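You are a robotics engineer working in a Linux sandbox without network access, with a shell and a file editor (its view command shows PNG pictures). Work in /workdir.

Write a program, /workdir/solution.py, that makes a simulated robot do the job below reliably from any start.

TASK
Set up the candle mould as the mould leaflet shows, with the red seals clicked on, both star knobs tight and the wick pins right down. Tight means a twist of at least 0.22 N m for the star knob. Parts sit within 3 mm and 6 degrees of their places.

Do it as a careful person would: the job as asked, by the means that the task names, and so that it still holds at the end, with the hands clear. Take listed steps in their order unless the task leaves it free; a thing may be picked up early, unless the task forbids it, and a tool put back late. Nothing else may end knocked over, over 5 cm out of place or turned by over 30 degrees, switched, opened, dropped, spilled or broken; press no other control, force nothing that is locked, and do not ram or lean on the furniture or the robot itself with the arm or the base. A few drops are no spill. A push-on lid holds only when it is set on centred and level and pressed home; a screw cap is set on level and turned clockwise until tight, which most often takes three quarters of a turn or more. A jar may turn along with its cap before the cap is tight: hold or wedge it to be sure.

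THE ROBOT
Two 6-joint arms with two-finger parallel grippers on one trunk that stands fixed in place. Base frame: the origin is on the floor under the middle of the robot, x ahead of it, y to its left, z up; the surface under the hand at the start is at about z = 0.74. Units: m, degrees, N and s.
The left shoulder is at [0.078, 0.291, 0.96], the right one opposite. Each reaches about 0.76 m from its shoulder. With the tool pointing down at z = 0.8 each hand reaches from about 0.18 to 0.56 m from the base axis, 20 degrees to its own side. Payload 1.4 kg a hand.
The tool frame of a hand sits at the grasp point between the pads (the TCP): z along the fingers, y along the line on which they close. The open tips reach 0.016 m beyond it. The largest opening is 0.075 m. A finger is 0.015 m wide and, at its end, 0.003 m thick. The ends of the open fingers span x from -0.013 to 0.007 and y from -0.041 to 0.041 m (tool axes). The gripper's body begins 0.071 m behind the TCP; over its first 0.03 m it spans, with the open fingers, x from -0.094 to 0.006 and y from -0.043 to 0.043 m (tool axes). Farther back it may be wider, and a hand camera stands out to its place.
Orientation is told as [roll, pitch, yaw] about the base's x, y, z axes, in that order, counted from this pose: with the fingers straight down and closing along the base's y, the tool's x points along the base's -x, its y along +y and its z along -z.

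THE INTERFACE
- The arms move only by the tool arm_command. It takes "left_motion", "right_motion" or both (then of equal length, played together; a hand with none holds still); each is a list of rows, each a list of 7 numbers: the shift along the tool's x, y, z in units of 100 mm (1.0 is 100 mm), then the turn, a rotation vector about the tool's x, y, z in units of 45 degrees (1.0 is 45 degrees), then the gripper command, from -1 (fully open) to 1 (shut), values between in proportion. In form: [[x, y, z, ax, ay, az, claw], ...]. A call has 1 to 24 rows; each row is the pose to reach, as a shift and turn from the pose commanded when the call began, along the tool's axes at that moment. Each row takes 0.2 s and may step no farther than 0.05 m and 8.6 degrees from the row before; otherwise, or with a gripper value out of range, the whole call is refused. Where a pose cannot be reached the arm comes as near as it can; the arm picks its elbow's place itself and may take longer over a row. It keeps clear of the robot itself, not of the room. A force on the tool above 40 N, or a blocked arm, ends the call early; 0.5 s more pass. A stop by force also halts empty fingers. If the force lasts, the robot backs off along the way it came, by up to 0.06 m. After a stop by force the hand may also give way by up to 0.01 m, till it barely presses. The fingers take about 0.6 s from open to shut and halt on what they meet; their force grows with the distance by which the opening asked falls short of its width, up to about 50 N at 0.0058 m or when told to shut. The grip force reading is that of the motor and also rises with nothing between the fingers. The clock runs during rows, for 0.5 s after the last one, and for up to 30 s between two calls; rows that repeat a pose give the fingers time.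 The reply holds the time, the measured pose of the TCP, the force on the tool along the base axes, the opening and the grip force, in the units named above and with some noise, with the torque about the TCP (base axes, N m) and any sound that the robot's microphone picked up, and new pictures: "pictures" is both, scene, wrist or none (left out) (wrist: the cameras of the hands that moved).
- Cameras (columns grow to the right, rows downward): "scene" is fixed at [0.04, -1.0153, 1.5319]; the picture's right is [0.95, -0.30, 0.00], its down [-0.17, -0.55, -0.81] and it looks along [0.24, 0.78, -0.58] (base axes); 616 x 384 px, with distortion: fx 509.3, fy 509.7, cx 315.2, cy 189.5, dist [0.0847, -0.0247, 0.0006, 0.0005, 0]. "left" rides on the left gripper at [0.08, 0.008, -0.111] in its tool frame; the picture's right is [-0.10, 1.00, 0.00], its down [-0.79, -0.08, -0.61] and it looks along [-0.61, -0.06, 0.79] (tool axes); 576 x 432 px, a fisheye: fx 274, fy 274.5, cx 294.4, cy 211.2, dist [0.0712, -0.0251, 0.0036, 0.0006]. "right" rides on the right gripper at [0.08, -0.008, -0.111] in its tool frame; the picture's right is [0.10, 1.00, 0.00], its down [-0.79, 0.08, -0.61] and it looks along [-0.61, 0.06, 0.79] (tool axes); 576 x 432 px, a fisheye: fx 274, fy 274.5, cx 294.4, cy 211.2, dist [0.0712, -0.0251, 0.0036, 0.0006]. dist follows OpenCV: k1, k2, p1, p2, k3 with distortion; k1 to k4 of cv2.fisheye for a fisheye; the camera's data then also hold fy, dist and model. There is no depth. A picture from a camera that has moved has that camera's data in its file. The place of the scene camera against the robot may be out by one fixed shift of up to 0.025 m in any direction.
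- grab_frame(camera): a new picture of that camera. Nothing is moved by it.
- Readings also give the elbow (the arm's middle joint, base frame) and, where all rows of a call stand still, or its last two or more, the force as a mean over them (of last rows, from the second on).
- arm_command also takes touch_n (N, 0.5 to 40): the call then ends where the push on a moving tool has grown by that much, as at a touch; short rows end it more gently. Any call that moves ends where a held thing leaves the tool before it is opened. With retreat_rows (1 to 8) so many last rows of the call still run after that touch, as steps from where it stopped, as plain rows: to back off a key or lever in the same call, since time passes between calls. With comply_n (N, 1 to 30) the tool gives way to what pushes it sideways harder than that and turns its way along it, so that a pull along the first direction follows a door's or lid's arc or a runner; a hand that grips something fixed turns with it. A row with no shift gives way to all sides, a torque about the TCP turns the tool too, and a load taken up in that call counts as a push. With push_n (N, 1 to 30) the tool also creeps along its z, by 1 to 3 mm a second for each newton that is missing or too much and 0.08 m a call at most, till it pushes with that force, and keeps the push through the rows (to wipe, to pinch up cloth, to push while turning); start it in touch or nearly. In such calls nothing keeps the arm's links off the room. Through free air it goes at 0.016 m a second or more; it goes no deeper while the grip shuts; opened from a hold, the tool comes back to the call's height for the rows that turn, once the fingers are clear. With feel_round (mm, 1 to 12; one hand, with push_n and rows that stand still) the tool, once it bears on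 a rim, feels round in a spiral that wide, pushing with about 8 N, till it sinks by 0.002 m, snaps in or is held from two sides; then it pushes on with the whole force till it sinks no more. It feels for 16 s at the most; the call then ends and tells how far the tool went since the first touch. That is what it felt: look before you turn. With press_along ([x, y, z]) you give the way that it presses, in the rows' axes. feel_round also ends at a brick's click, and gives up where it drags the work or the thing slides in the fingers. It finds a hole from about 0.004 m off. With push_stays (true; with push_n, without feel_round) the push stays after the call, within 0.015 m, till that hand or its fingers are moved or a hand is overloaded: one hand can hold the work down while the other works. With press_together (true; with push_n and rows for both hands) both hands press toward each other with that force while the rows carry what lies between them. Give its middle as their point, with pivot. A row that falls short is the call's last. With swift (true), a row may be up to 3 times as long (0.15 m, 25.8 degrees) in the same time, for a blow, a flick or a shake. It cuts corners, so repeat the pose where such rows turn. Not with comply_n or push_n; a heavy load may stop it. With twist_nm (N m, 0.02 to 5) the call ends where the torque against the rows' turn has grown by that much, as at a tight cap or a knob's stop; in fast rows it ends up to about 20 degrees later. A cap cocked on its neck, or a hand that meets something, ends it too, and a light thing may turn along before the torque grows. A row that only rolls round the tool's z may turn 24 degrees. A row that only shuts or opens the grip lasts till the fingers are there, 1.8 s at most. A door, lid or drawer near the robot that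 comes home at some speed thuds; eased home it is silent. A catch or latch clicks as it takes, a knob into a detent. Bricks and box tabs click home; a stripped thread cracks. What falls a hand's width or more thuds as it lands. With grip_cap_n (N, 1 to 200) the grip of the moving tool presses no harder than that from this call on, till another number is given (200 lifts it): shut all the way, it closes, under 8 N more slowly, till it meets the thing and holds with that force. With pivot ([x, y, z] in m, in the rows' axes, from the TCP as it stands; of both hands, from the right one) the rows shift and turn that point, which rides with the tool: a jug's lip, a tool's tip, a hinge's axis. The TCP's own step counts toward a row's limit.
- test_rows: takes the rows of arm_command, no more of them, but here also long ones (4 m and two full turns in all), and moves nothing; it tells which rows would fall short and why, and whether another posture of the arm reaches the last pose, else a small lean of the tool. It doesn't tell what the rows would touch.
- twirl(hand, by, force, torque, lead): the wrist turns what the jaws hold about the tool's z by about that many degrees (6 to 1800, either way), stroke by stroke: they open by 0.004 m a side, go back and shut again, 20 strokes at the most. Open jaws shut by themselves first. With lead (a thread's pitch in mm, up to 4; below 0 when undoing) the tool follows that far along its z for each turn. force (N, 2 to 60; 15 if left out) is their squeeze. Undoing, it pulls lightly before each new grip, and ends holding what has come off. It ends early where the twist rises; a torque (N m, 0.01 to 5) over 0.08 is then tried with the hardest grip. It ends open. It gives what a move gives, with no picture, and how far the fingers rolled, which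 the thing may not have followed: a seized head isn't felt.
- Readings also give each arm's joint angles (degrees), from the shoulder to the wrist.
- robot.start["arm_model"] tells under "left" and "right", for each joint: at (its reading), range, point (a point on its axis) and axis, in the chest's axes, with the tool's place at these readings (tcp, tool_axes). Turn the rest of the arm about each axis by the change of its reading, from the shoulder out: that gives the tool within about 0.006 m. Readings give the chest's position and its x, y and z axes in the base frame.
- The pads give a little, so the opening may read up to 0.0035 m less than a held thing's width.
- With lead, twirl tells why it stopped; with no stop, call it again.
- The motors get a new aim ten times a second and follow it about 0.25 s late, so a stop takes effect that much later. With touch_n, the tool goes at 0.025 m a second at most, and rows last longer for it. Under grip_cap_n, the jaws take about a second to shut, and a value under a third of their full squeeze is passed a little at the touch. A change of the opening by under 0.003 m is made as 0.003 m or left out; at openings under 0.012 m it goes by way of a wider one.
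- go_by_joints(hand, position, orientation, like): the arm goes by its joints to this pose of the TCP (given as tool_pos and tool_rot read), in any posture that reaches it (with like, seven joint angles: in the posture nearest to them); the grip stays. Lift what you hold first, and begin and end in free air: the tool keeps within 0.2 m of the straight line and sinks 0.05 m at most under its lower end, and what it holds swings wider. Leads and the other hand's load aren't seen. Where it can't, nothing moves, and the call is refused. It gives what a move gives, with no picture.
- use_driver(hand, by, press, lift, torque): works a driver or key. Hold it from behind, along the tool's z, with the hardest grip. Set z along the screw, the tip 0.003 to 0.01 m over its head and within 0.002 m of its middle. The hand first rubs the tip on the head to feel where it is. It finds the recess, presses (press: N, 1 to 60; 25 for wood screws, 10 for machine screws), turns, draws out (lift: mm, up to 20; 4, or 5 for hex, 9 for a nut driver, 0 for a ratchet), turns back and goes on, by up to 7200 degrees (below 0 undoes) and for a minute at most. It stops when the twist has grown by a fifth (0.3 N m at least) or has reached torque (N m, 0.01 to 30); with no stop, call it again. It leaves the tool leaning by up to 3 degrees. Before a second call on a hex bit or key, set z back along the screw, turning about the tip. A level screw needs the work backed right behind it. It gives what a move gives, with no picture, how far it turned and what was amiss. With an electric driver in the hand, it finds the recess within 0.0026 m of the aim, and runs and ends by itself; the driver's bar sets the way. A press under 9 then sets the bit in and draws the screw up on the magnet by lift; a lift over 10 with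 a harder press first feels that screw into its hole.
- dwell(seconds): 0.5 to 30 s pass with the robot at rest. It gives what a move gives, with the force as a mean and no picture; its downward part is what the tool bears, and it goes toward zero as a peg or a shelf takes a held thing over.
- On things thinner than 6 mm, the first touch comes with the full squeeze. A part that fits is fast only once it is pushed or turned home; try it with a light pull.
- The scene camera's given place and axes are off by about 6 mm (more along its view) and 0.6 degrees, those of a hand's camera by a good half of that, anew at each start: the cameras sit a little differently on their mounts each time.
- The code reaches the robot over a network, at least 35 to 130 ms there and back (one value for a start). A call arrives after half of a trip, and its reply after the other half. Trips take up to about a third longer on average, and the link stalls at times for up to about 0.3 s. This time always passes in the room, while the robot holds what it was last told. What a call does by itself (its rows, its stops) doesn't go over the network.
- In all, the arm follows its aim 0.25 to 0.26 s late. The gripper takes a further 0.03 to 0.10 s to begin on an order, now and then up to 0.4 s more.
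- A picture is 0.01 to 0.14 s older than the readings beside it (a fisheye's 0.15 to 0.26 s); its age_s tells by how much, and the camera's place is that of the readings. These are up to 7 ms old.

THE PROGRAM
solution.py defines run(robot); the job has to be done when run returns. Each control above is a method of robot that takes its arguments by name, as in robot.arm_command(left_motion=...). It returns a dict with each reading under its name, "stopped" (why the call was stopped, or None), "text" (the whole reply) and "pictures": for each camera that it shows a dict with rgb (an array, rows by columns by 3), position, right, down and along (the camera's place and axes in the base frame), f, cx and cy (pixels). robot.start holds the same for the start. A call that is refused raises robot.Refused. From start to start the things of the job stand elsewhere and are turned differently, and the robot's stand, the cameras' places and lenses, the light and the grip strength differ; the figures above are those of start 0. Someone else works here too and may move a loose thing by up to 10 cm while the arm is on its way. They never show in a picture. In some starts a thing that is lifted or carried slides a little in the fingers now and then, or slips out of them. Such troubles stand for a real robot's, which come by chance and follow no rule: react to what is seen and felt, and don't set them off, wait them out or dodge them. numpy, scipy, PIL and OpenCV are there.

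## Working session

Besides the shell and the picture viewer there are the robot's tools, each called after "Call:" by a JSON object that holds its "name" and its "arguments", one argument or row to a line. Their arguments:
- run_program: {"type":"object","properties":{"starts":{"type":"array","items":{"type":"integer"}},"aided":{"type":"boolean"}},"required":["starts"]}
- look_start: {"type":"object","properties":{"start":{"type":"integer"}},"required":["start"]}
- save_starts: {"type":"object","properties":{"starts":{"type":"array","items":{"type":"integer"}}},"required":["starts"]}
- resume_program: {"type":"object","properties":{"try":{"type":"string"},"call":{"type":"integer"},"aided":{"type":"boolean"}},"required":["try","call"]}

Start 0 reads:
clock: 0.0
left_tool_pos: [0.295, 0.1554, 1.0079]
left_tool_rot: [-0.4, 0.0, -0.2]
left_wrist_force: [0.0, 0.3, -0.8]
left_ft_torque: [-0.01, -0.02, 0.03]
left_gripper_width: 0.0749
left_finger_force: 0.1
left_joint angles: [27.2, 9.4, 0.0, 88.1, 82.4, 89.6, 26.9]
left_elbow: [0.116, 0.2709, 1.22]
right_tool_pos: [0.3038, -0.1394, 0.9978]
right_tool_rot: [0.5, -0.2, 0.2]
right_wrist_force: [-1.0, -0.8, -1.1]
right_ft_torque: [0.03, 0.02, 0.0]
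right_gripper_width: 0.0749
right_finger_force: 0.0
right_joint angles: [29.0, 12.4, 0.0, 86.7, 80.5, 89.7, 28.8]
right_elbow: [0.1271, -0.2631, 1.218]
chest position: [0.0, -0.0, 0.96]
chest axes: [[1.0, 0.0, 0.0], [0.0, 1.0, 0.0], [0.0, 0.0, 1.0]]
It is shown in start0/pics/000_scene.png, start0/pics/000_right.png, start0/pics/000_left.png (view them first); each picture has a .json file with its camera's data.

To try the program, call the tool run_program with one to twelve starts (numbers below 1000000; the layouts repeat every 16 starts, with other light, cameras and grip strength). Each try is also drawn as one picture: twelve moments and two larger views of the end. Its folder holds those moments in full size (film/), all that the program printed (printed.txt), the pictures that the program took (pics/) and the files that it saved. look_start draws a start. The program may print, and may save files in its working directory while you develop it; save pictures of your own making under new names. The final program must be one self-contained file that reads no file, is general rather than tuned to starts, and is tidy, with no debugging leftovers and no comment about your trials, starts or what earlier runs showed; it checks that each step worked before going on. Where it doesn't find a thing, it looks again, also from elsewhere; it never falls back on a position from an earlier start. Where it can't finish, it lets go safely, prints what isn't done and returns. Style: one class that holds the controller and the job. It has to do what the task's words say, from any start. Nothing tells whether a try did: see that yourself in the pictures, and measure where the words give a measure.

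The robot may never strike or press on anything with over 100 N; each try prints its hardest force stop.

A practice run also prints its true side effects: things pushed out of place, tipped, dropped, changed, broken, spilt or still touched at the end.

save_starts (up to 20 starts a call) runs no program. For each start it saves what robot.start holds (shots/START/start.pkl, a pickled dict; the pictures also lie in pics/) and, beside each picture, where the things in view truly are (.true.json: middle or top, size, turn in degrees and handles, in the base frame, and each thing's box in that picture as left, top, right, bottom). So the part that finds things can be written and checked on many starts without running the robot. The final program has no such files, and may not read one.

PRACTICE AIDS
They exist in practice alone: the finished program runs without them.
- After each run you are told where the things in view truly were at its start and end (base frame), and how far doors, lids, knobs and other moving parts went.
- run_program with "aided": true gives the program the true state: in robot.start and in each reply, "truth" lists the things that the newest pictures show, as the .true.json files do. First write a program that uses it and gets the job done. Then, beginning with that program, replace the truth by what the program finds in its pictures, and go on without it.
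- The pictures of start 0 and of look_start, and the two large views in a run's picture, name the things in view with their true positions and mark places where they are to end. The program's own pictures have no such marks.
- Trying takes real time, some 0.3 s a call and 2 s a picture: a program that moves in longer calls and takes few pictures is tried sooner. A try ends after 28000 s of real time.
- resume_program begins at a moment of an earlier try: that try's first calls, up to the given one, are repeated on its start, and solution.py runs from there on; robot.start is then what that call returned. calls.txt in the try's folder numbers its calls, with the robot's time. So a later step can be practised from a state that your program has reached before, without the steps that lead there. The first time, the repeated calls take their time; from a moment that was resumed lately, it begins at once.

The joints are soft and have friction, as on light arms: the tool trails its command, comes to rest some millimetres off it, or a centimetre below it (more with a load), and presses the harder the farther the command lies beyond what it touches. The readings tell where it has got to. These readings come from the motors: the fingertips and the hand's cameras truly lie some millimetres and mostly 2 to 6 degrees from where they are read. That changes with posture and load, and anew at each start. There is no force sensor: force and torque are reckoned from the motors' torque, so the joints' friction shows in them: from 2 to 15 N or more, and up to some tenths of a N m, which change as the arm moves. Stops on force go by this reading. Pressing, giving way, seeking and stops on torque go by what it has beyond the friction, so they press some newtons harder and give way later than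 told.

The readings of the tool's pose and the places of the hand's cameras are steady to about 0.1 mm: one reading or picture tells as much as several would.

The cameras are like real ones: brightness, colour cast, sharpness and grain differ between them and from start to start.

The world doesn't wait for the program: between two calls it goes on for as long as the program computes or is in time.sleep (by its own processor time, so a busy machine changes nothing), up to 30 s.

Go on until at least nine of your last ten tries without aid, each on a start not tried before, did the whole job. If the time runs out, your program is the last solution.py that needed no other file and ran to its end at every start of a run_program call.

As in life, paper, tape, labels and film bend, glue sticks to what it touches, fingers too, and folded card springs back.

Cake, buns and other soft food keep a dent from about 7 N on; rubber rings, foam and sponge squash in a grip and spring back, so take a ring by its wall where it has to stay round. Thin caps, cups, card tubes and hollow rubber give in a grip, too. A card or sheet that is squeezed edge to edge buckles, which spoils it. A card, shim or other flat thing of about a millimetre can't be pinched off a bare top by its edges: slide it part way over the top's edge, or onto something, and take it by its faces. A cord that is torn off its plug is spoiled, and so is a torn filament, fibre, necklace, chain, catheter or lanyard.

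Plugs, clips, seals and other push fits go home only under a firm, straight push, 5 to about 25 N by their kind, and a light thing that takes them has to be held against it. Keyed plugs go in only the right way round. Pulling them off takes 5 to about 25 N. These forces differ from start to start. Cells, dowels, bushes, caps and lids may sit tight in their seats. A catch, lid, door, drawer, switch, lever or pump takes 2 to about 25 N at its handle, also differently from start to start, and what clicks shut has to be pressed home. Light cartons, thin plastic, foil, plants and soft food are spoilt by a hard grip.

```bash
cd /workdir; ls -laR . | head -50; nproc; free -g; python3 -V; pip list 2>/dev/null | head -50
```

```text
.:
total 16
drwxr-xr-x  4 agent agent 4096 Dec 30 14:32 .
drwxr-xr-x 22 root  root  4096 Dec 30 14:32 ..
drwxr-xr-x  2 agent agent 4096 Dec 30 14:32 pics
drwxr-xr-x  3 agent agent 4096 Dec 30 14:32 start0

./pics:
total 8
drwxr-xr-x 2 agent agent 4096 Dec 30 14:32 .
drwxr-xr-x 4 agent agent 4096 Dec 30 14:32 ..

./start0:
total 12
drwxr-xr-x 3 agent agent 4096 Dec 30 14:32 .
drwxr-xr-x 4 agent agent 4096 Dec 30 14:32 ..
drwxr-xr-x 2 agent agent 4096 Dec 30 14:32 pics

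./start0/pics:
total 1124
drwxr-xr-x 2 agent agent   4096 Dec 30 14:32 .
drwxr-xr-x 3 agent agent   4096 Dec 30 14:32 ..
-rw-r--r-- 1 agent agent    272 Jan  1  1970 000_left.json
-rw-r--r-- 1 agent agent 352917 Jan  1  1970 000_left.png
-rw-r--r-- 1 agent agent    274 Jan  1  1970 000_right.json
-rw-r--r-- 1 agent agent 392991 Jan  1  1970 000_right.png
-rw-r--r-- 1 agent agent    275 Jan  1  1970 000_scene.json
-rw-r--r-- 1 agent agent 377435 Jan  1  1970 000_scene.png
2
               total        used        free      shared  buff/cache   available
Mem:               3           0           3           0           0           3
Swap:              0           0           0
Python 3.13.15
```

View /workdir/start0/pics/000_scene.png

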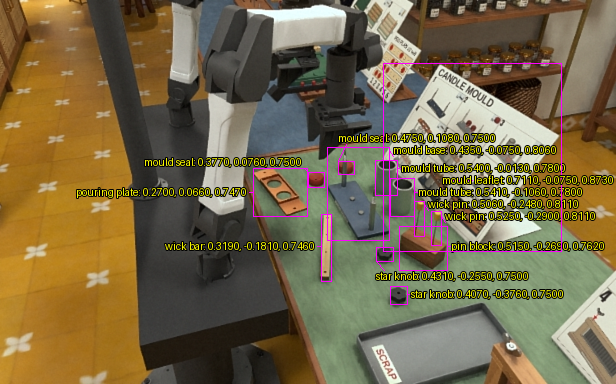

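View /workdir/start0/pics/000_right.png

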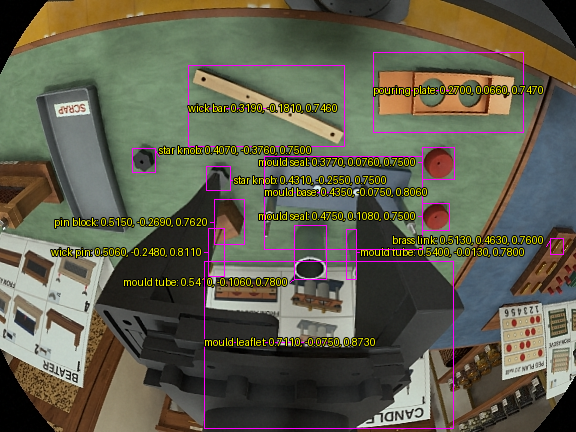

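View /workdir/start0/pics/000_left.png

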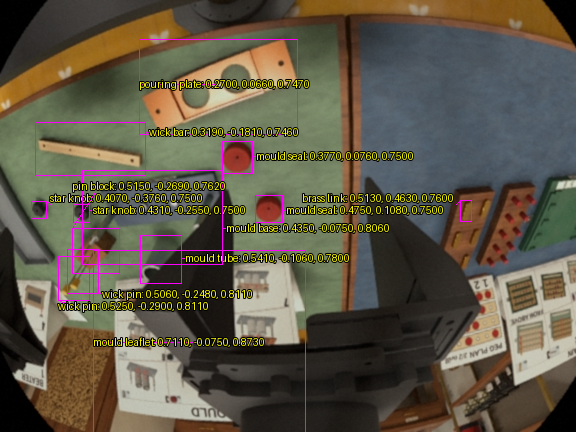

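Call:
{"name": "save_starts", "arguments": {
  "starts": [0,1,2,3,4,5,6,7,8,9,10,11,12,13,14,15]
}}

```text
shots/0: start.pkl, pics/000_scene.true.json, pics/000_right.true.json, pics/000_left.true.json
shots/1: start.pkl, pics/000_scene.true.json, pics/000_right.true.json, pics/000_left.true.json
shots/2: start.pkl, pics/000_scene.true.json, pics/000_right.true.json, pics/000_left.true.json
shots/3: start.pkl, pics/000_scene.true.json, pics/000_right.true.json, pics/000_left.true.json
shots/4: start.pkl, pics/000_scene.true.json, pics/000_right.true.json, pics/000_left.true.json
shots/5: start.pkl, pics/000_scene.true.json, pics/000_right.true.json, pics/000_left.true.json
shots/6: start.pkl, pics/000_scene.true.json, pics/000_right.true.json, pics/000_left.true.json
shots/7: start.pkl, pics/000_scene.true.json, pics/000_right.true.json, pics/000_left.true.json
shots/8: start.pkl, pics/000_scene.true.json, pics/000_right.true.json, pics/000_left.true.json
shots/9: start.pkl, pics/000_scene.true.json, pics/000_right.true.json, pics/000_left.true.json
shots/10: start.pkl, pics/000_scene.true.json, pics/000_right.true.json, pics/000_left.true.json
shots/11: start.pkl, pics/000_scene.true.json, pics/000_right.true.json, pics/000_left.true.json
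shots/12: start.pkl, pics/000_scene.true.json, pics/000_right.true.json, pics/000_left.true.json
shots/13: start.pkl, pics/000_scene.true.json, pics/000_right.true.json, pics/000_left.true.json
shots/14: start.pkl, pics/000_scene.true.json, pics/000_right.true.json, pics/000_left.true.json
shots/15: start.pkl, pics/000_scene.true.json, pics/000_right.true.json, pics/000_left.true.json
```

```bash
cd /workdir; cat start0/pics/*.json; python3 -c "
import numpy, scipy, cv2, PIL; print(numpy.__version__, scipy.__version__, cv2.__version__, PIL.__version__)"; python3 -c "import matplotlib; print(matplotlib.__version__)"; which gcc
```

```text
{"position": [0.2152, 0.1643, 1.1178], "right": [0.1015, 0.9948, -0.0079], "down": [0.7865, -0.0754, 0.613], "along": [0.6093, -0.0685, -0.79], "f": 274.0, "cx": 294.4, "cy": 211.2, "fy": 274.5, "dist": [0.0712, -0.0251, 0.0036, 0.0006], "model": "fisheye", "age_s": 0.22}{"position": [0.2244, -0.1479, 1.1087], "right": [-0.1012, 0.9949, 0.0079], "down": [0.784, 0.0749, 0.6162], "along": [0.6125, 0.0685, -0.7876], "f": 274.0, "cx": 294.4, "cy": 211.2, "fy": 274.5, "dist": [0.0712, -0.0251, 0.0036, 0.0006], "model": "fisheye", "age_s": 0.224}{"position": [0.04, -1.0153, 1.5319], "right": [0.9539, -0.3002, 0.0], "down": [-0.1745, -0.5546, -0.8136], "along": [0.2442, 0.7761, -0.5814], "f": 509.3, "cx": 315.2, "cy": 189.5, "fy": 509.7, "dist": [0.0847, -0.0247, 0.0006, 0.0005, 0], "model": "radial", "age_s": 0.106}2.3.5 1.16.1 4.12.0 12.3.0Traceback (most recent call last):
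  File "<string>", line 1, in <module>
    import matplotlib; print(matplotlib.__version__)
    ^^^^^^^^^^^^^^^^^
ModuleNotFoundError: No module named 'matplotlib'
which: no gcc in (/usr/local/sbin:/usr/local/bin:/usr/sbin:/usr/bin:/sbin:/bin)
```

```bash
cd /workdir; ls -R shots/0; cat shots/0/pics/000_scene.true.json; echo; cat shots/0/pics/000_right.true.json; python3 -c "
import pickle
s=pickle.load(open('shots/0/start.pkl','rb'))
for k,v in s.items():
    if k=='pictures':
        for c,p in v.items(): print(c,{a:(b if a!='rgb' else b.shape) for a,b in p.items()})
    else: print(k,':',v)
"
```

```text
shots/0:
pics
start.pkl

shots/0/pics:
000_left.json
000_left.png
000_left.true.json
000_right.json
000_right.png
000_right.true.json
000_scene.json
000_scene.png
000_scene.true.json
{"time_s": 0.0, "things": [{"name": "mould tube", "centre": [0.54, -0.013, 0.78], "size": [0.05, 0.05, 0.08], "yaw": -60.0, "tilt": 0, "foot_top_z": [0.74, 0.82], "box": [375, 160, 397, 195]}, {"name": "wick pin", "centre": [0.506, -0.248, 0.811], "size": [0.014, 0.014, 0.13], "yaw": -63.0, "tilt": 1, "foot_top_z": [0.746, 0.876], "box": [414, 201, 424, 236]}, {"name": "mould tube", "centre": [0.541, -0.106, 0.78], "size": [0.05, 0.05, 0.08], "yaw": -84.0, "tilt": 0, "foot_top_z": [0.74, 0.82], "box": [390, 178, 414, 216]}, {"name": "wick pin", "centre": [0.525, -0.29, 0.811], "size": [0.014, 0.014, 0.13], "yaw": -63.0, "tilt": 1, "foot_top_z": [0.746, 0.876], "box": [431, 211, 441, 245]}, {"name": "pouring plate", "centre": [0.27, 0.066, 0.747], "size": [0.212, 0.058, 0.015], "yaw": -79.0, "tilt": 0, "foot_top_z": [0.74, 0.755], "box": [253, 168, 307, 216]}, {"name": "wick bar", "centre": [0.319, -0.181, 0.746], "size": [0.212, 0.018, 0.012], "yaw": -111.0, "tilt": 0, "foot_top_z": [0.74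, 0.752], "box": [321, 214, 331, 281]}, {"name": "mould seal", "centre": [0.475, 0.108, 0.75], "size": [0.042, 0.042, 0.02], "yaw": 161.0, "tilt": 0, "foot_top_z": [0.74, 0.76], "box": [338, 161, 354, 174]}, {"name": "star knob", "centre": [0.431, -0.255, 0.75], "size": [0.034, 0.034, 0.02], "yaw": -90.0, "tilt": 0, "foot_top_z": [0.74, 0.76], "box": [376, 247, 393, 261]}, {"name": "mould seal", "centre": [0.377, 0.076, 0.75], "size": [0.042, 0.042, 0.02], "yaw": 3.0, "tilt": 0, "foot_top_z": [0.74, 0.76], "box": [308, 172, 324, 187]}, {"name": "star knob", "centre": [0.407, -0.376, 0.75], "size": [0.034, 0.034, 0.02], "yaw": -54.0, "tilt": 0, "foot_top_z": [0.74, 0.76], "box": [390, 286, 407, 304]}, {"name": "mould base", "centre": [0.435, -0.075, 0.806], "size": [0.22, 0.08, 0.133], "yaw": -90.0, "tilt": 0, "foot_top_z": [0.74, 0.873], "box": [327, 147, 389, 240]}, {"name": "pin block", "centre": [0.515, -0.269, 0.762], "size": [0.09, 0.045, 0.045], "yaw": -63.0, "tilt": 0, "foot_top_z": [0.74, 0.785], "box": [399, 226, 447, 270]}, {"name": "mould leaflet", "centre": [0.711, -0.075, 0.873], "size": [0.42, 0.193, 0.265], "yaw": -84.0, "tilt": 0, "foot_top_z": [0.74, 1.005], "box": [383, 63, 561, 251]}, {"name": "brass link", "centre": [0.513, 0.463, 0.76], "size": [0.012, 0.04, 0.022], "yaw": -90.0, "tilt": 0, "foot_top_z": [0.749, 0.771]}]}
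{"time_s": 0.0, "things": [{"name": "mould tube", "centre": [0.54, -0.013, 0.78], "size": [0.05, 0.05, 0.08], "yaw": -60.0, "tilt": 0, "foot_top_z": [0.74, 0.82], "box": [346, 229, 356, 279]}, {"name": "wick pin", "centre": [0.506, -0.248, 0.811], "size": [0.014, 0.014, 0.13], "yaw": -63.0, "tilt": 1, "foot_top_z": [0.746, 0.876], "box": [208, 228, 224, 276]}, {"name": "mould tube", "centre": [0.541, -0.106, 0.78], "size": [0.05, 0.05, 0.08], "yaw": -84.0, "tilt": 0, "foot_top_z": [0.74, 0.82], "box": [294, 225, 326, 279]}, {"name": "wick pin", "centre": [0.525, -0.29, 0.811], "size": [0.014, 0.014, 0.13], "yaw": -63.0, "tilt": 1, "foot_top_z": [0.746, 0.876]}, {"name": "pouring plate", "centre": [0.27, 0.066, 0.747], "size": [0.212, 0.058, 0.015], "yaw": -79.0, "tilt": 0, "foot_top_z": [0.74, 0.755], "box": [373, 52, 523, 132]}, {"name": "wick bar", "centre": [0.319, -0.181, 0.746], "size": [0.212, 0.018, 0.012], "yaw": -111.0, "tilt": 0, "foot_top_z": [0.74, 0.752], "box": [188, 65, 344, 146]}, {"name": "mould seal", "centre": [0.475, 0.108, 0.75], "size": [0.042, 0.042, 0.02], "yaw": 161.0, "tilt": 0, "foot_top_z": [0.74, 0.76], "box": [422, 203, 449, 230]}, {"name": "star knob", "centre": [0.431, -0.255, 0.75], "size": [0.034, 0.034, 0.02], "yaw": -90.0, "tilt": 0, "foot_top_z": [0.74, 0.76], "box": [206, 166, 230, 190]}, {"name": "mould seal", "centre": [0.377, 0.076, 0.75], "size": [0.042, 0.042, 0.02], "yaw": 3.0, "tilt": 0, "foot_top_z": [0.74, 0.76], "box": [422, 147, 454, 179]}, {"name": "star knob", "centre": [0.407, -0.376, 0.75], "size": [0.034, 0.034, 0.02], "yaw": -54.0, "tilt": 0, "foot_top_z": [0.74, 0.76], "box": [132, 148, 155, 172]}, {"name": "mould base", "centre": [0.435, -0.075, 0.806], "size": [0.22, 0.08, 0.133], "yaw": -90.0, "tilt": 0, "foot_top_z":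 [0.74, 0.873], "box": [264, 156, 422, 249]}, {"name": "pin block", "centre": [0.515, -0.269, 0.762], "size": [0.09, 0.045, 0.045], "yaw": -63.0, "tilt": 0, "foot_top_z": [0.74, 0.785], "box": [214, 199, 244, 244]}, {"name": "mould leaflet", "centre": [0.711, -0.075, 0.873], "size": [0.42, 0.193, 0.265], "yaw": -84.0, "tilt": 0, "foot_top_z": [0.74, 1.005], "box": [204, 261, 453, 428]}, {"name": "brass link", "centre": [0.513, 0.463, 0.76], "size": [0.012, 0.04, 0.022], "yaw": -90.0, "tilt": 0, "foot_top_z": [0.749, 0.771], "box": [550, 238, 563, 254]}]}stopped : None
text : clock: 0.0
left_tool_pos: [0.295, 0.1554, 1.0079]
left_tool_rot: [-0.4, 0.0, -0.2]
left_wrist_force: [0.0, 0.3, -0.8]
left_ft_torque: [-0.01, -0.02, 0.03]
left_gripper_width: 0.0749
left_finger_force: 0.1
left_joint angles: [27.2, 9.4, 0.0, 88.1, 82.4, 89.6, 26.9]
left_elbow: [0.116, 0.2709, 1.22]
right_tool_pos: [0.3038, -0.1394, 0.9978]
right_tool_rot: [0.5, -0.2, 0.2]
right_wrist_force: [-1.0, -0.8, -1.1]
right_ft_torque: [0.03, 0.02, 0.0]
right_gripper_width: 0.0749
right_finger_force: 0.0
right_joint angles: [29.0, 12.4, 0.0, 86.7, 80.5, 89.7, 28.8]
right_elbow: [0.1271, -0.2631, 1.218]
chest position: [0.0, -0.0, 0.96]
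chest axes: [[1.0, 0.0, 0.0], [0.0, 1.0, 0.0], [0.0, 0.0, 1.0]]
clock : 0.0
left_tool_pos : [0.295, 0.1554, 1.0079]
left_tool_rot : [-0.4, 0.0, -0.2]
left_wrist_force : [0.0, 0.3, -0.8]
left_ft_torque : [-0.01, -0.02, 0.03]
left_gripper_width : 0.0749
left_finger_force : 0.1
left_joint angles : [27.2, 9.4, 0.0, 88.1, 82.4, 89.6, 26.9]
left_elbow : [0.116, 0.2709, 1.22]
right_tool_pos : [0.3038, -0.1394, 0.9978]
right_tool_rot : [0.5, -0.2, 0.2]
right_wrist_force : [-1.0, -0.8, -1.1]
right_ft_torque : [0.03, 0.02, 0.0]
right_gripper_width : 0.0749
right_finger_force : 0.0
right_joint angles : [29.0, 12.4, 0.0, 86.7, 80.5, 89.7, 28.8]
right_elbow : [0.1271, -0.2631, 1.218]
chest position : [0.0, -0.0, 0.96]
chest axes : [[1.0, 0.0, 0.0], [0.0, 1.0, 0.0], [0.0, 0.0, 1.0]]
scene {'position': array([ 0.04  , -1.0153,  1.5319]), 'right': array([ 0.9539, -0.3002,  0.    ]), 'down': array([-0.1745, -0.5546, -0.8136]), 'along': array([ 0.2442,  0.7761, -0.5814]), 'f': 509.3, 'cx': 315.2, 'cy': 189.5, 'fy': 509.7, 'dist': array([ 0.0847, -0.0247,  0.0006,  0.0005,  0.    ]), 'model': 'radial', 'age_s': 0.106, 'rgb': (384, 616, 3)}
right {'position': array([ 0.2244, -0.1479,  1.1087]), 'right': array([-0.1012,  0.9949,  0.0079]), 'down': array([0.784 , 0.0749, 0.6162]), 'along': array([ 0.6125,  0.0685, -0.7876]), 'f': 274.0, 'cx': 294.4, 'cy': 211.2, 'fy': 274.5, 'dist': array([ 0.0712, -0.0251,  0.0036,  0.0006]), 'model': 'fisheye', 'age_s': 0.224, 'rgb': (432, 576, 3)}
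left {'position': array([0.2152, 0.1643, 1.1178]), 'right': array([ 0.1015,  0.9948, -0.0079]), 'down': array([ 0.7865, -0.0754,  0.613 ]), 'along': array([ 0.6093, -0.0685, -0.79  ]), 'f': 274.0, 'cx': 294.4, 'cy': 211.2, 'fy': 274.5, 'dist': array([ 0.0712, -0.0251,  0.0036,  0.0006]), 'model': 'fisheye', 'age_s': 0.22, 'rgb': (432, 576, 3)}
arm_model : {'left': {'at': [27.17, 9.36, 0.0, 88.1, 82.38, 89.59, 26.94], 'range': [[-148.0, 173.0], [-88.0, 118.0], [0.0, 0.0], [2.0, 175.0], [-88.0, 88.0], [2.0, 178.0], [-118.0, 118.0]], 'point': [[0.06, 0.3, -0.0409], [0.0778, 0.2908, 0.0], [0.0778, 0.2908, 0.0], [0.116, 0.2712, 0.2605], [0.339, 0.1567, 0.2882], [0.3744, 0.1386, 0.2143], [0.3392, 0.1564, 0.1789]], 'axis': [[0.0, 0.0, -1.0], [0.4567, 0.8896, 0.0], [0.0, 0.0, 0.0], [0.4567, 0.8896, 0.0], [0.4567, 0.8896, 0.0], [0.8896, -0.4567, 0.0028], [0.0008, 0.0077, 1.0]], 'slides': [False, False, False, False, False, False, False], 'tcp': [0.2951, 0.1556, 0.0479], 'tool_axes': [[-1.0, 0.0041, 0.0008], [0.004, 1.0, -0.0077], [-0.0008, -0.0077, -1.0]]}, 'right': {'at': [29.0, 12.38, 0.0, 86.71, 80.51, 89.65, 28.81], 'range': [[-148.0, 173.0], [-88.0, 118.0], [0.0, 0.0], [2.0, 175.0], [-88.0, 88.0], [2.0, 178.0], [-118.0, 118.0]], 'point': [[0.06, -0.3, -0.0409], [0.0775, -0.2903, 0.0], [0.0775, -0.2903, 0.0], [0.127, -0.2628, 0.2579], [0.3469, -0.1409, 0.2784], [0.3819, -0.1216, 0.2046], [0.3474, -0.1404, 0.1691]], 'axis': [[0.0, 0.0, 1.0], [-0.4848, 0.8746, 0.0], [0.0, 0.0, 0.0], [-0.4848, 0.8746, 0.0], [-0.4848, 0.8746, 0.0], [-0.8746, -0.4848, -0.0068], [0.003, 0.0086, -1.0]], 'slides': [False, False, False, False, False, False, False], 'tcp': [0.3038, -0.1394, 0.0379], 'tool_axes': [[-1.0, -0.0034, -0.003], [-0.0034, 1.0, 0.0086], [0.003, 0.0086, -1.0]]}}
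```

```bash
cd /workdir; mkdir -p v; cat > up.py <<'E'
import sys,cv2
# up.py in out x0 y0 x1 y1 scale
im=cv2.imread(sys.argv[1]); x0,y0,x1,y1=map(int,sys.argv[3:7]); s=float(sys.argv[7])
cv2.imwrite(sys.argv[2],cv2.resize(im[y0:y1,x0:x1],None,fx=s,fy=s,interpolation=cv2.INTER_CUBIC))
E
python3 up.py shots/0/pics/000_scene.png v/a.png 240 50 580 320 4
python3 - <<'E'
import json,glob
for s in range(16):
    T={}
    for c in ['scene','right','left']:
        for t in json.load(open(f'shots/{s}/pics/000_{c}.true.json'))['things']:
            T[(t['name'],tuple(t['centre']))]=t
    print(s, json.load(open(f'shots/{s}/pics/000_scene.json'))['position'])
    for k in sorted(T):
        t=T[k]; print('   ',t['name'],t['centre'],t['size'],t['yaw'],t['foot_top_z'][0])
E
```

```text
0 [0.04, -1.0153, 1.5319]
    brass link [0.513, 0.463, 0.76] [0.012, 0.04, 0.022] -90.0 0.749
    mould base [0.435, -0.075, 0.806] [0.22, 0.08, 0.133] -90.0 0.74
    mould leaflet [0.711, -0.075, 0.873] [0.42, 0.193, 0.265] -84.0 0.74
    mould seal [0.377, 0.076, 0.75] [0.042, 0.042, 0.02] 3.0 0.74
    mould seal [0.475, 0.108, 0.75] [0.042, 0.042, 0.02] 161.0 0.74
    mould tube [0.54, -0.013, 0.78] [0.05, 0.05, 0.08] -60.0 0.74
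    mould tube [0.541, -0.106, 0.78] [0.05, 0.05, 0.08] -84.0 0.74
    pin block [0.515, -0.269, 0.762] [0.09, 0.045, 0.045] -63.0 0.74
    pouring plate [0.27, 0.066, 0.747] [0.212, 0.058, 0.015] -79.0 0.74
    star knob [0.407, -0.376, 0.75] [0.034, 0.034, 0.02] -54.0 0.74
    star knob [0.431, -0.255, 0.75] [0.034, 0.034, 0.02] -90.0 0.74
    wick bar [0.319, -0.181, 0.746] [0.212, 0.018, 0.012] -111.0 0.74
    wick pin [0.506, -0.248, 0.811] [0.014, 0.014, 0.13] -63.0 0.746
    wick pin [0.525, -0.29, 0.811] [0.014, 0.014, 0.13] -63.0 0.746
1 [0.0235, 0.5483, 1.8666]
    mould base [0.435, -0.075, 0.806] [0.22, 0.08, 0.133] -90.0 0.74
    mould seal [0.319, 0.172, 0.75] [0.042, 0.042, 0.02] 55.0 0.74
    mould seal [0.517, 0.065, 0.75] [0.042, 0.042, 0.02] 89.0 0.74
    mould tube [0.508, 0.141, 0.78] [0.05, 0.05, 0.08] -80.0 0.74
    mould tube [0.597, 0.113, 0.78] [0.05, 0.05, 0.08] 69.0 0.74
    pin block [0.531, -0.257, 0.762] [0.09, 0.045, 0.045] -98.0 0.74
    pouring plate [0.318, -0.189, 0.747] [0.212, 0.058, 0.015] -102.0 0.74
    reed cap [0.46, -0.755, 0.863] [0.292, 0.034, 0.024] -90.0 0.851
    rusty reed [0.46, -0.755, 0.815] [0.228, 0.012, 0.09] -90.0 0.77
    scrap tray [0.42, -0.51, 0.752] [0.125, 0.27, 0.025] -90.0 0.74
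    star knob [0.357, -0.351, 0.75] [0.034, 0.034, 0.02] -121.0 0.74
    star knob [0.42, -0.274, 0.75] [0.034, 0.034, 0.02] -122.0 0.74
    wick bar [0.603, -0.272, 0.746] [0.212, 0.018, 0.012] -85.0 0.74
    wick pin [0.527, -0.28, 0.811] [0.014, 0.014, 0.13] -98.0 0.746
    wick pin [0.536, -0.234, 0.811] [0.014, 0.014, 0.13] -98.0 0.746
    wing nut [0.46, -0.626, 0.885] [0.04, 0.015, 0.021] -90.0 0.875
2 [-0.0088, -0.7264, 1.3229]
    brass link [0.463, 0.463, 0.76] [0.012, 0.04, 0.022] -90.0 0.749
    brass link [0.463, 0.507, 0.76] [0.012, 0.04, 0.022] -90.0 0.749
    brass link [0.535, 0.463, 0.76] [0.012, 0.04, 0.022] -90.0 0.749
    link block [0.535, 0.485, 0.751] [0.08, 0.21, 0.022] -90.0 0.74
    mould base [0.385, -0.075, 0.806] [0.22, 0.08, 0.133] -90.0 0.74
    mould seal [0.365, 0.117, 0.75] [0.042, 0.042, 0.02] -167.0 0.74
    mould seal [0.476, 0.196, 0.75] [0.042, 0.042, 0.02] -110.0 0.74
    mould tube [0.506, 0.086, 0.78] [0.05, 0.05, 0.08] -56.0 0.74
    mould tube [0.549, -0.036, 0.78] [0.05, 0.05, 0.08] 71.0 0.74
    pin block [0.47, -0.293, 0.762] [0.09, 0.045, 0.045] -108.0 0.74
    pouring plate [0.231, 0.041, 0.747] [0.212, 0.058, 0.015] -79.0 0.74
    star knob [0.364, -0.36, 0.75] [0.034, 0.034, 0.02] 14.0 0.74
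    star knob [0.494, -0.108, 0.75] [0.034, 0.034, 0.02] 10.0 0.74
    wick bar [0.209, -0.28, 0.746] [0.212, 0.018, 0.012] 92.0 0.74
    wick pin [0.462, -0.315, 0.811] [0.014, 0.014, 0.13] -108.0 0.746
    wick pin [0.478, -0.271, 0.811] [0.014, 0.014, 0.13] -108.0 0.746
3 [0.0702, -0.8223, 1.3497]
    brass link [0.463, 0.413, 0.76] [0.012, 0.04, 0.022] -90.0 0.749
    brass link [0.463, 0.457, 0.76] [0.012, 0.04, 0.022] -90.0 0.749
    brass link [0.535, 0.413, 0.76] [0.012, 0.04, 0.022] -90.0 0.749
    mould base [0.385, -0.125, 0.806] [0.22, 0.08, 0.133] -90.0 0.74
    mould leaflet [0.678, -0.138, 0.873] [0.42, 0.193, 0.265] -88.0 0.74
    mould seal [0.373, 0.053, 0.75] [0.042, 0.042, 0.02] -85.0 0.74
    mould seal [0.445, 0.044, 0.75] [0.042, 0.042, 0.02] 82.0 0.74
    mould tube [0.438, 0.16, 0.78] [0.05, 0.05, 0.08] 17.0 0.74
    mould tube [0.529, -0.045, 0.78] [0.05, 0.05, 0.08] 10.0 0.74
    pin block [0.488, -0.262, 0.762] [0.09, 0.045, 0.045] -89.0 0.74
    pouring plate [0.253, 0.071, 0.747] [0.212, 0.058, 0.015] 116.0 0.74
    star knob [0.41, -0.317, 0.75] [0.034, 0.034, 0.02] -94.0 0.74
    star knob [0.556, -0.415, 0.75] [0.034, 0.034, 0.02] -11.0 0.74
    wick bar [0.263, -0.37, 0.746] [0.212, 0.018, 0.012] -141.0 0.74
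    wick pin [0.487, -0.286, 0.811] [0.014, 0.014, 0.13] -89.0 0.746
    wick pin [0.488, -0.239, 0.811] [0.014, 0.014, 0.13] -89.0 0.746
4 [0.1982, 0.4378, 1.2948]
    brass link [0.513, 0.313, 0.76] [0.012, 0.04, 0.022] -90.0 0.749
    mould base [0.435, -0.225, 0.806] [0.22, 0.08, 0.133] -90.0 0.74
    mould seal [0.418, 0.042, 0.75] [0.042, 0.042, 0.02] 39.0 0.74
    mould seal [0.532, -0.07, 0.75] [0.042, 0.042, 0.02] 79.0 0.74
    mould tube [0.306, -0.283, 0.78] [0.05, 0.05, 0.08] -37.0 0.74
    mould tube [0.561, -0.182, 0.78] [0.05, 0.05, 0.08] -97.0 0.74
    pin block [0.56, -0.467, 0.762] [0.09, 0.045, 0.045] -87.0 0.74
    pouring plate [0.302, -0.091, 0.747] [0.212, 0.058, 0.015] -90.0 0.74
    scrap tray [0.42, -0.66, 0.752] [0.125, 0.27, 0.025] -90.0 0.74
    star knob [0.373, -0.453, 0.75] [0.034, 0.034, 0.02] -95.0 0.74
    star knob [0.548, -0.348, 0.75] [0.034, 0.034, 0.02] -112.0 0.74
    wick bar [0.319, -0.452, 0.746] [0.212, 0.018, 0.012] 84.0 0.74
    wick pin [0.559, -0.444, 0.811] [0.014, 0.014, 0.13] -87.0 0.746
    wick pin [0.56, -0.491, 0.811] [0.014, 0.014, 0.13] -87.0 0.746
    wing nut [0.46, -0.776, 0.885] [0.04, 0.015, 0.021] -90.0 0.875
5 [0.3191, 0.5642, 1.3505]
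    brass link [0.513, 0.363, 0.76] [0.012, 0.04, 0.022] -90.0 0.749
    mould base [0.435, -0.175, 0.806] [0.22, 0.08, 0.133] -90.0 0.74
    mould seal [0.305, 0.095, 0.75] [0.042, 0.042, 0.02] -57.0 0.74
    mould seal [0.451, -0.001, 0.75] [0.042, 0.042, 0.02] -95.0 0.74
    mould tube [0.551, -0.169, 0.78] [0.05, 0.05, 0.08] -17.0 0.74
    mould tube [0.554, 0.018, 0.78] [0.05, 0.05, 0.08] 177.0 0.74
    pin block [0.562, -0.401, 0.762] [0.09, 0.045, 0.045] -92.0 0.74
    pouring plate [0.3, -0.059, 0.747] [0.212, 0.058, 0.015] 60.0 0.74
    reed cap [0.46, -0.855, 0.863] [0.292, 0.034, 0.024] -90.0 0.851
    scrap tray [0.42, -0.61, 0.752] [0.125, 0.27, 0.025] -90.0 0.74
    star knob [0.417, -0.431, 0.75] [0.034, 0.034, 0.02] 174.0 0.74
    star knob [0.543, -0.311, 0.75] [0.034, 0.034, 0.02] -68.0 0.74
    wick bar [0.325, -0.332, 0.746] [0.212, 0.018, 0.012] -94.0 0.74
    wick pin [0.56, -0.425, 0.811] [0.014, 0.014, 0.13] -91.0 0.746
    wick pin [0.563, -0.378, 0.811] [0.014, 0.014, 0.13] -91.0 0.746
    wing nut [0.46, -0.726, 0.885] [0.04, 0.015, 0.021] -90.0 0.875
6 [0.0374, -0.7262, 1.3513]
    brass link [0.513, 0.463, 0.76] [0.012, 0.04, 0.022] -90.0 0.749
    brass link [0.513, 0.507, 0.76] [0.012, 0.04, 0.022] -90.0 0.749
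    brass link [0.585, 0.463, 0.76] [0.012, 0.04, 0.022] -90.0 0.749
    link block [0.585, 0.485, 0.751] [0.08, 0.21, 0.022] -90.0 0.74
    mould base [0.435, -0.075, 0.806] [0.22, 0.08, 0.133] -90.0 0.74
    mould seal [0.389, 0.124, 0.75] [0.042, 0.042, 0.02] 86.0 0.74
    mould seal [0.48, 0.219, 0.75] [0.042, 0.042, 0.02] -70.0 0.74
    mould tube [0.521, 0.03, 0.78] [0.05, 0.05, 0.08] -89.0 0.74
    mould tube [0.594, 0.116, 0.78] [0.05, 0.05, 0.08] -38.0 0.74
    pin block [0.578, -0.182, 0.762] [0.09, 0.045, 0.045] -90.0 0.74
    pouring plate [0.267, 0.143, 0.747] [0.212, 0.058, 0.015] 93.0 0.74
    star knob [0.334, -0.186, 0.75] [0.034, 0.034, 0.02] -127.0 0.74
    star knob [0.446, -0.237, 0.75] [0.034, 0.034, 0.02] -106.0 0.74
    wick bar [0.399, -0.393, 0.746] [0.212, 0.018, 0.012] -12.0 0.74
    wick pin [0.577, -0.205, 0.811] [0.014, 0.014, 0.13] -90.0 0.746
    wick pin [0.579, -0.158, 0.811] [0.014, 0.014, 0.13] -90.0 0.746
7 [-0.2323, -1.0799, 2.0582]
    loom beater [0.51, -0.755, 0.813] [0.3, 0.09, 0.147] -90.0 0.74
    mould base [0.485, -0.075, 0.806] [0.22, 0.08, 0.133] -90.0 0.74
    mould seal [0.482, 0.096, 0.75] [0.042, 0.042, 0.02] -143.0 0.74
    mould seal [0.567, 0.156, 0.75] [0.042, 0.042, 0.02] -179.0 0.74
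    mould tube [0.395, -0.118, 0.78] [0.05, 0.05, 0.08] 119.0 0.74
    mould tube [0.616, -0.061, 0.78] [0.05, 0.05, 0.08] 150.0 0.74
    pouring plate [0.311, -0.037, 0.747] [0.212, 0.058, 0.015] -92.0 0.74
    reed cap [0.51, -0.755, 0.863] [0.292, 0.034, 0.024] -90.0 0.851
    rusty reed [0.51, -0.755, 0.815] [0.228, 0.012, 0.09] -90.0 0.77
    scrap tray [0.47, -0.51, 0.752] [0.125, 0.27, 0.025] -90.0 0.74
    star knob [0.525, -0.335, 0.75] [0.034, 0.034, 0.02] -67.0 0.74
    star knob [0.529, -0.24, 0.75] [0.034, 0.034, 0.02] -94.0 0.74
    wick bar [0.399, -0.302, 0.746] [0.212, 0.018, 0.012] 119.0 0.74
    wick pin [0.594, -0.277, 0.811] [0.014, 0.014, 0.13] -117.0 0.746
    wick pin [0.616, -0.236, 0.811] [0.014, 0.014, 0.13] -117.0 0.746
    wing nut [0.51, -0.626, 0.885] [0.04, 0.015, 0.021] -90.0 0.875
8 [0.1047, -0.3023, 1.7138]
    brass link [0.463, 0.413, 0.76] [0.012, 0.04, 0.022] -90.0 0.749
    mould base [0.385, -0.125, 0.806] [0.22, 0.08, 0.133] -90.0 0.74
    mould seal [0.287, -0.057, 0.75] [0.042, 0.042, 0.02] -22.0 0.74
    mould seal [0.393, 0.054, 0.75] [0.042, 0.042, 0.02] 99.0 0.74
    mould tube [0.479, 0.095, 0.78] [0.05, 0.05, 0.08] 162.0 0.74
    mould tube [0.482, -0.069, 0.78] [0.05, 0.05, 0.08] 22.0 0.74
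    pin block [0.512, -0.318, 0.762] [0.09, 0.045, 0.045] -81.0 0.74
    pouring plate [0.298, 0.194, 0.747] [0.212, 0.058, 0.015] 95.0 0.74
    reed cap [0.41, -0.805, 0.863] [0.292, 0.034, 0.024] -90.0 0.851
    scrap tray [0.37, -0.56, 0.752] [0.125, 0.27, 0.025] -90.0 0.74
    star knob [0.434, -0.325, 0.75] [0.034, 0.034, 0.02] -92.0 0.74
    star knob [0.472, -0.19, 0.75] [0.034, 0.034, 0.02] -99.0 0.74
    wick bar [0.257, -0.216, 0.746] [0.212, 0.018, 0.012] -108.0 0.74
    wick pin [0.51, -0.295, 0.811] [0.014, 0.014, 0.13] -81.0 0.746
    wick pin [0.515, -0.341, 0.811] [0.014, 0.014, 0.13] -81.0 0.746
    wing nut [0.41, -0.676, 0.885] [0.04, 0.015, 0.021] -90.0 0.875
9 [0.2435, -0.3251, 1.7099]
    loom beater [0.46, -0.755, 0.813] [0.3, 0.09, 0.147] -90.0 0.74
    mould base [0.435, -0.075, 0.806] [0.22, 0.08, 0.133] -90.0 0.74
    mould seal [0.439, 0.165, 0.75] [0.042, 0.042, 0.02] -102.0 0.74
    mould seal [0.52, 0.026, 0.75] [0.042, 0.042, 0.02] -93.0 0.74
    mould tube [0.536, 0.156, 0.78] [0.05, 0.05, 0.08] -94.0 0.74
    mould tube [0.543, -0.092, 0.78] [0.05, 0.05, 0.08] -104.0 0.74
    pin block [0.567, -0.259, 0.762] [0.09, 0.045, 0.045] -102.0 0.74
    pouring plate [0.294, -0.249, 0.747] [0.212, 0.058, 0.015] 91.0 0.74
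    reed cap [0.46, -0.755, 0.863] [0.292, 0.034, 0.024] -90.0 0.851
    rusty reed [0.46, -0.755, 0.815] [0.228, 0.012, 0.09] -90.0 0.77
    scrap tray [0.42, -0.51, 0.752] [0.125, 0.27, 0.025] -90.0 0.74
    star knob [0.364, -0.234, 0.75] [0.034, 0.034, 0.02] -92.0 0.74
    star knob [0.467, -0.294, 0.75] [0.034, 0.034, 0.02] -112.0 0.74
    wick bar [0.303, 0.011, 0.746] [0.212, 0.018, 0.012] 81.0 0.74
    wick pin [0.561, -0.282, 0.811] [0.014, 0.014, 0.13] -102.0 0.746
    wick pin [0.573, -0.237, 0.811] [0.014, 0.014, 0.13] -102.0 0.746
10 [0.0662, -0.8948, 1.3533]
    brass link [0.563, 0.313, 0.76] [0.012, 0.04, 0.022] -90.0 0.749
    mould base [0.485, -0.225, 0.806] [0.22, 0.08, 0.133] -90.0 0.74
    mould seal [0.446, 0.053, 0.75] [0.042, 0.042, 0.02] -107.0 0.74
    mould seal [0.485, -0.043, 0.75] [0.042, 0.042, 0.02] -29.0 0.74
    mould tube [0.603, -0.068, 0.78] [0.05, 0.05, 0.08] 105.0 0.74
    mould tube [0.624, -0.173, 0.78] [0.05, 0.05, 0.08] -151.0 0.74
    pouring plate [0.307, -0.086, 0.747] [0.212, 0.058, 0.015] 89.0 0.74
    star knob [0.416, -0.43, 0.75] [0.034, 0.034, 0.02] -89.0 0.74
    star knob [0.496, -0.429, 0.75] [0.034, 0.034, 0.02] -96.0 0.74
    wick bar [0.386, -0.151, 0.746] [0.212, 0.018, 0.012] 88.0 0.74
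    wick pin [0.595, -0.433, 0.811] [0.014, 0.014, 0.13] -90.0 0.746
    wick pin [0.597, -0.386, 0.811] [0.014, 0.014, 0.13] -90.0 0.746
11 [0.0564, 0.818, 1.479]
    brass link [0.463, 0.313, 0.76] [0.012, 0.04, 0.022] -90.0 0.749
    brass link [0.463, 0.357, 0.76] [0.012, 0.04, 0.022] -90.0 0.749
    brass link [0.535, 0.313, 0.76] [0.012, 0.04, 0.022] -90.0 0.749
    mould base [0.385, -0.225, 0.806] [0.22, 0.08, 0.133] -90.0 0.74
    mould seal [0.425, -0.038, 0.75] [0.042, 0.042, 0.02] -84.0 0.74
    mould seal [0.498, 0.027, 0.75] [0.042, 0.042, 0.02] 16.0 0.74
    mould tube [0.284, -0.15, 0.78] [0.05, 0.05, 0.08] 67.0 0.74
    mould tube [0.546, -0.094, 0.78] [0.05, 0.05, 0.08] -80.0 0.74
    pouring plate [0.287, 0.075, 0.747] [0.212, 0.058, 0.015] 88.0 0.74
    scrap tray [0.37, -0.66, 0.752] [0.125, 0.27, 0.025] -90.0 0.74
    star knob [0.331, -0.488, 0.75] [0.034, 0.034, 0.02] -103.0 0.74
    star knob [0.471, -0.324, 0.75] [0.034, 0.034, 0.02] -60.0 0.74
    wick bar [0.256, -0.29, 0.746] [0.212, 0.018, 0.012] 126.0 0.74
    wick pin [0.536, -0.359, 0.811] [0.014, 0.014, 0.13] -101.0 0.746
    wick pin [0.546, -0.313, 0.811] [0.014, 0.014, 0.13] -101.0 0.746
    wing nut [0.41, -0.776, 0.885] [0.04, 0.015, 0.021] -90.0 0.875
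12 [0.1683, -0.2814, 1.6823]
    brass link [0.513, 0.463, 0.76] [0.012, 0.04, 0.022] -90.0 0.749
    mould seal [0.385, 0.187, 0.75] [0.042, 0.042, 0.02] 129.0 0.74
    mould seal [0.435, 0.081, 0.75] [0.042, 0.042, 0.02] 32.0 0.74
    mould tube [0.513, 0.103, 0.78] [0.05, 0.05, 0.08] -175.0 0.74
    mould tube [0.575, 0.002, 0.78] [0.05, 0.05, 0.08] -127.0 0.74
    pin block [0.563, -0.281, 0.762] [0.09, 0.045, 0.045] -101.0 0.74
    pouring plate [0.279, -0.029, 0.747] [0.212, 0.058, 0.015] -111.0 0.74
    reed cap [0.46, -0.755, 0.863] [0.292, 0.034, 0.024] -90.0 0.851
    rusty reed [0.46, -0.755, 0.815] [0.228, 0.012, 0.09] -90.0 0.77
    scrap tray [0.42, -0.51, 0.752] [0.125, 0.27, 0.025] -90.0 0.74
    star knob [0.507, -0.371, 0.75] [0.034, 0.034, 0.02] -118.0 0.74
    star knob [0.539, -0.123, 0.75] [0.034, 0.034, 0.02] -22.0 0.74
    wick bar [0.332, -0.324, 0.746] [0.212, 0.018, 0.012] 122.0 0.74
    wick pin [0.558, -0.304, 0.811] [0.014, 0.014, 0.13] -101.0 0.746
    wick pin [0.569, -0.258, 0.811] [0.014, 0.014, 0.13] -101.0 0.746
    wing nut [0.46, -0.626, 0.885] [0.04, 0.015, 0.021] -90.0 0.875
13 [0.1391, -0.4939, 1.6957]
    brass link [0.513, 0.363, 0.76] [0.012, 0.04, 0.022] -90.0 0.749
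    mould base [0.435, -0.175, 0.806] [0.22, 0.08, 0.133] -90.0 0.74
    mould seal [0.329, -0.089, 0.75] [0.042, 0.042, 0.02] -67.0 0.74
    mould seal [0.497, 0.083, 0.75] [0.042, 0.042, 0.02] 79.0 0.74
    mould tube [0.299, -0.174, 0.78] [0.05, 0.05, 0.08] 57.0 0.74
    mould tube [0.351, 0.075, 0.78] [0.05, 0.05, 0.08] 138.0 0.74
    pin block [0.515, -0.394, 0.762] [0.09, 0.045, 0.045] -111.0 0.74
    pouring plate [0.232, 0.021, 0.747] [0.212, 0.058, 0.015] -93.0 0.74
    reed cap [0.46, -0.855, 0.863] [0.292, 0.034, 0.024] -90.0 0.851
    scrap tray [0.42, -0.61, 0.752] [0.125, 0.27, 0.025] -90.0 0.74
    star knob [0.394, -0.362, 0.75] [0.034, 0.034, 0.02] -82.0 0.74
    star knob [0.544, -0.498, 0.75] [0.034, 0.034, 0.02] 27.0 0.74
    wick bar [0.531, -0.188, 0.746] [0.212, 0.018, 0.012] -84.0 0.74
    wick pin [0.506, -0.415, 0.811] [0.014, 0.014, 0.13] -111.0 0.746
    wick pin [0.524, -0.372, 0.811] [0.014, 0.014, 0.13] -111.0 0.746
    wing nut [0.46, -0.726, 0.885] [0.04, 0.015, 0.021] -90.0 0.875
14 [0.2457, -0.275, 1.7338]
    mould base [0.435, -0.175, 0.806] [0.22, 0.08, 0.133] -90.0 0.74
    mould seal [0.44, -0.009, 0.75] [0.042, 0.042, 0.02] -147.0 0.74
    mould seal [0.54, -0.007, 0.75] [0.042, 0.042, 0.02] -154.0 0.74
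    mould tube [0.288, -0.19, 0.78] [0.05, 0.05, 0.08] 179.0 0.74
    mould tube [0.557, 0.082, 0.78] [0.05, 0.05, 0.08] -138.0 0.74
    pin block [0.514, -0.443, 0.762] [0.09, 0.045, 0.045] -67.0 0.74
    pouring plate [0.311, 0.015, 0.747] [0.212, 0.058, 0.015] -80.0 0.74
    reed cap [0.46, -0.855, 0.863] [0.292, 0.034, 0.024] -90.0 0.851
    scrap tray [0.42, -0.61, 0.752] [0.125, 0.27, 0.025] -90.0 0.74
    star knob [0.433, -0.34, 0.75] [0.034, 0.034, 0.02] -95.0 0.74
    star knob [0.552, -0.289, 0.75] [0.034, 0.034, 0.02] -101.0 0.74
    wick bar [0.29, -0.355, 0.746] [0.212, 0.018, 0.012] -128.0 0.74
    wick pin [0.506, -0.422, 0.811] [0.014, 0.014, 0.13] -67.0 0.746
    wick pin [0.523, -0.465, 0.811] [0.014, 0.014, 0.13] -67.0 0.746
    wing nut [0.46, -0.726, 0.885] [0.04, 0.015, 0.021] -90.0 0.875
15 [0.2481, -0.6178, 1.5878]
    brass link [0.463, 0.413, 0.76] [0.012, 0.04, 0.022] -90.0 0.749
    brass link [0.463, 0.457, 0.76] [0.012, 0.04, 0.022] -90.0 0.749
    brass link [0.535, 0.413, 0.76] [0.012, 0.04, 0.022] -90.0 0.749
    mould base [0.385, -0.125, 0.806] [0.22, 0.08, 0.133] -90.0 0.74
    mould leaflet [0.669, -0.12, 0.873] [0.42, 0.193, 0.265] -83.0 0.74
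    mould seal [0.294, 0.152, 0.75] [0.042, 0.042, 0.02] -61.0 0.74
    mould seal [0.367, 0.099, 0.75] [0.042, 0.042, 0.02] -79.0 0.74
    mould tube [0.269, -0.208, 0.78] [0.05, 0.05, 0.08] 81.0 0.74
    mould tube [0.484, 0.117, 0.78] [0.05, 0.05, 0.08] 32.0 0.74
    pin block [0.485, -0.269, 0.762] [0.09, 0.045, 0.045] -101.0 0.74
    pouring plate [0.278, -0.014, 0.747] [0.212, 0.058, 0.015] -94.0 0.74
    star knob [0.326, -0.304, 0.75] [0.034, 0.034, 0.02] -64.0 0.74
    star knob [0.533, -0.416, 0.75] [0.034, 0.034, 0.02] 38.0 0.74
    wick bar [0.199, 0.066, 0.746] [0.212, 0.018, 0.012] 100.0 0.74
    wick pin [0.48, -0.292, 0.811] [0.014, 0.014, 0.13] -101.0 0.746
    wick pin [0.49, -0.246, 0.811] [0.014, 0.014, 0.13] -101.0 0.746
```

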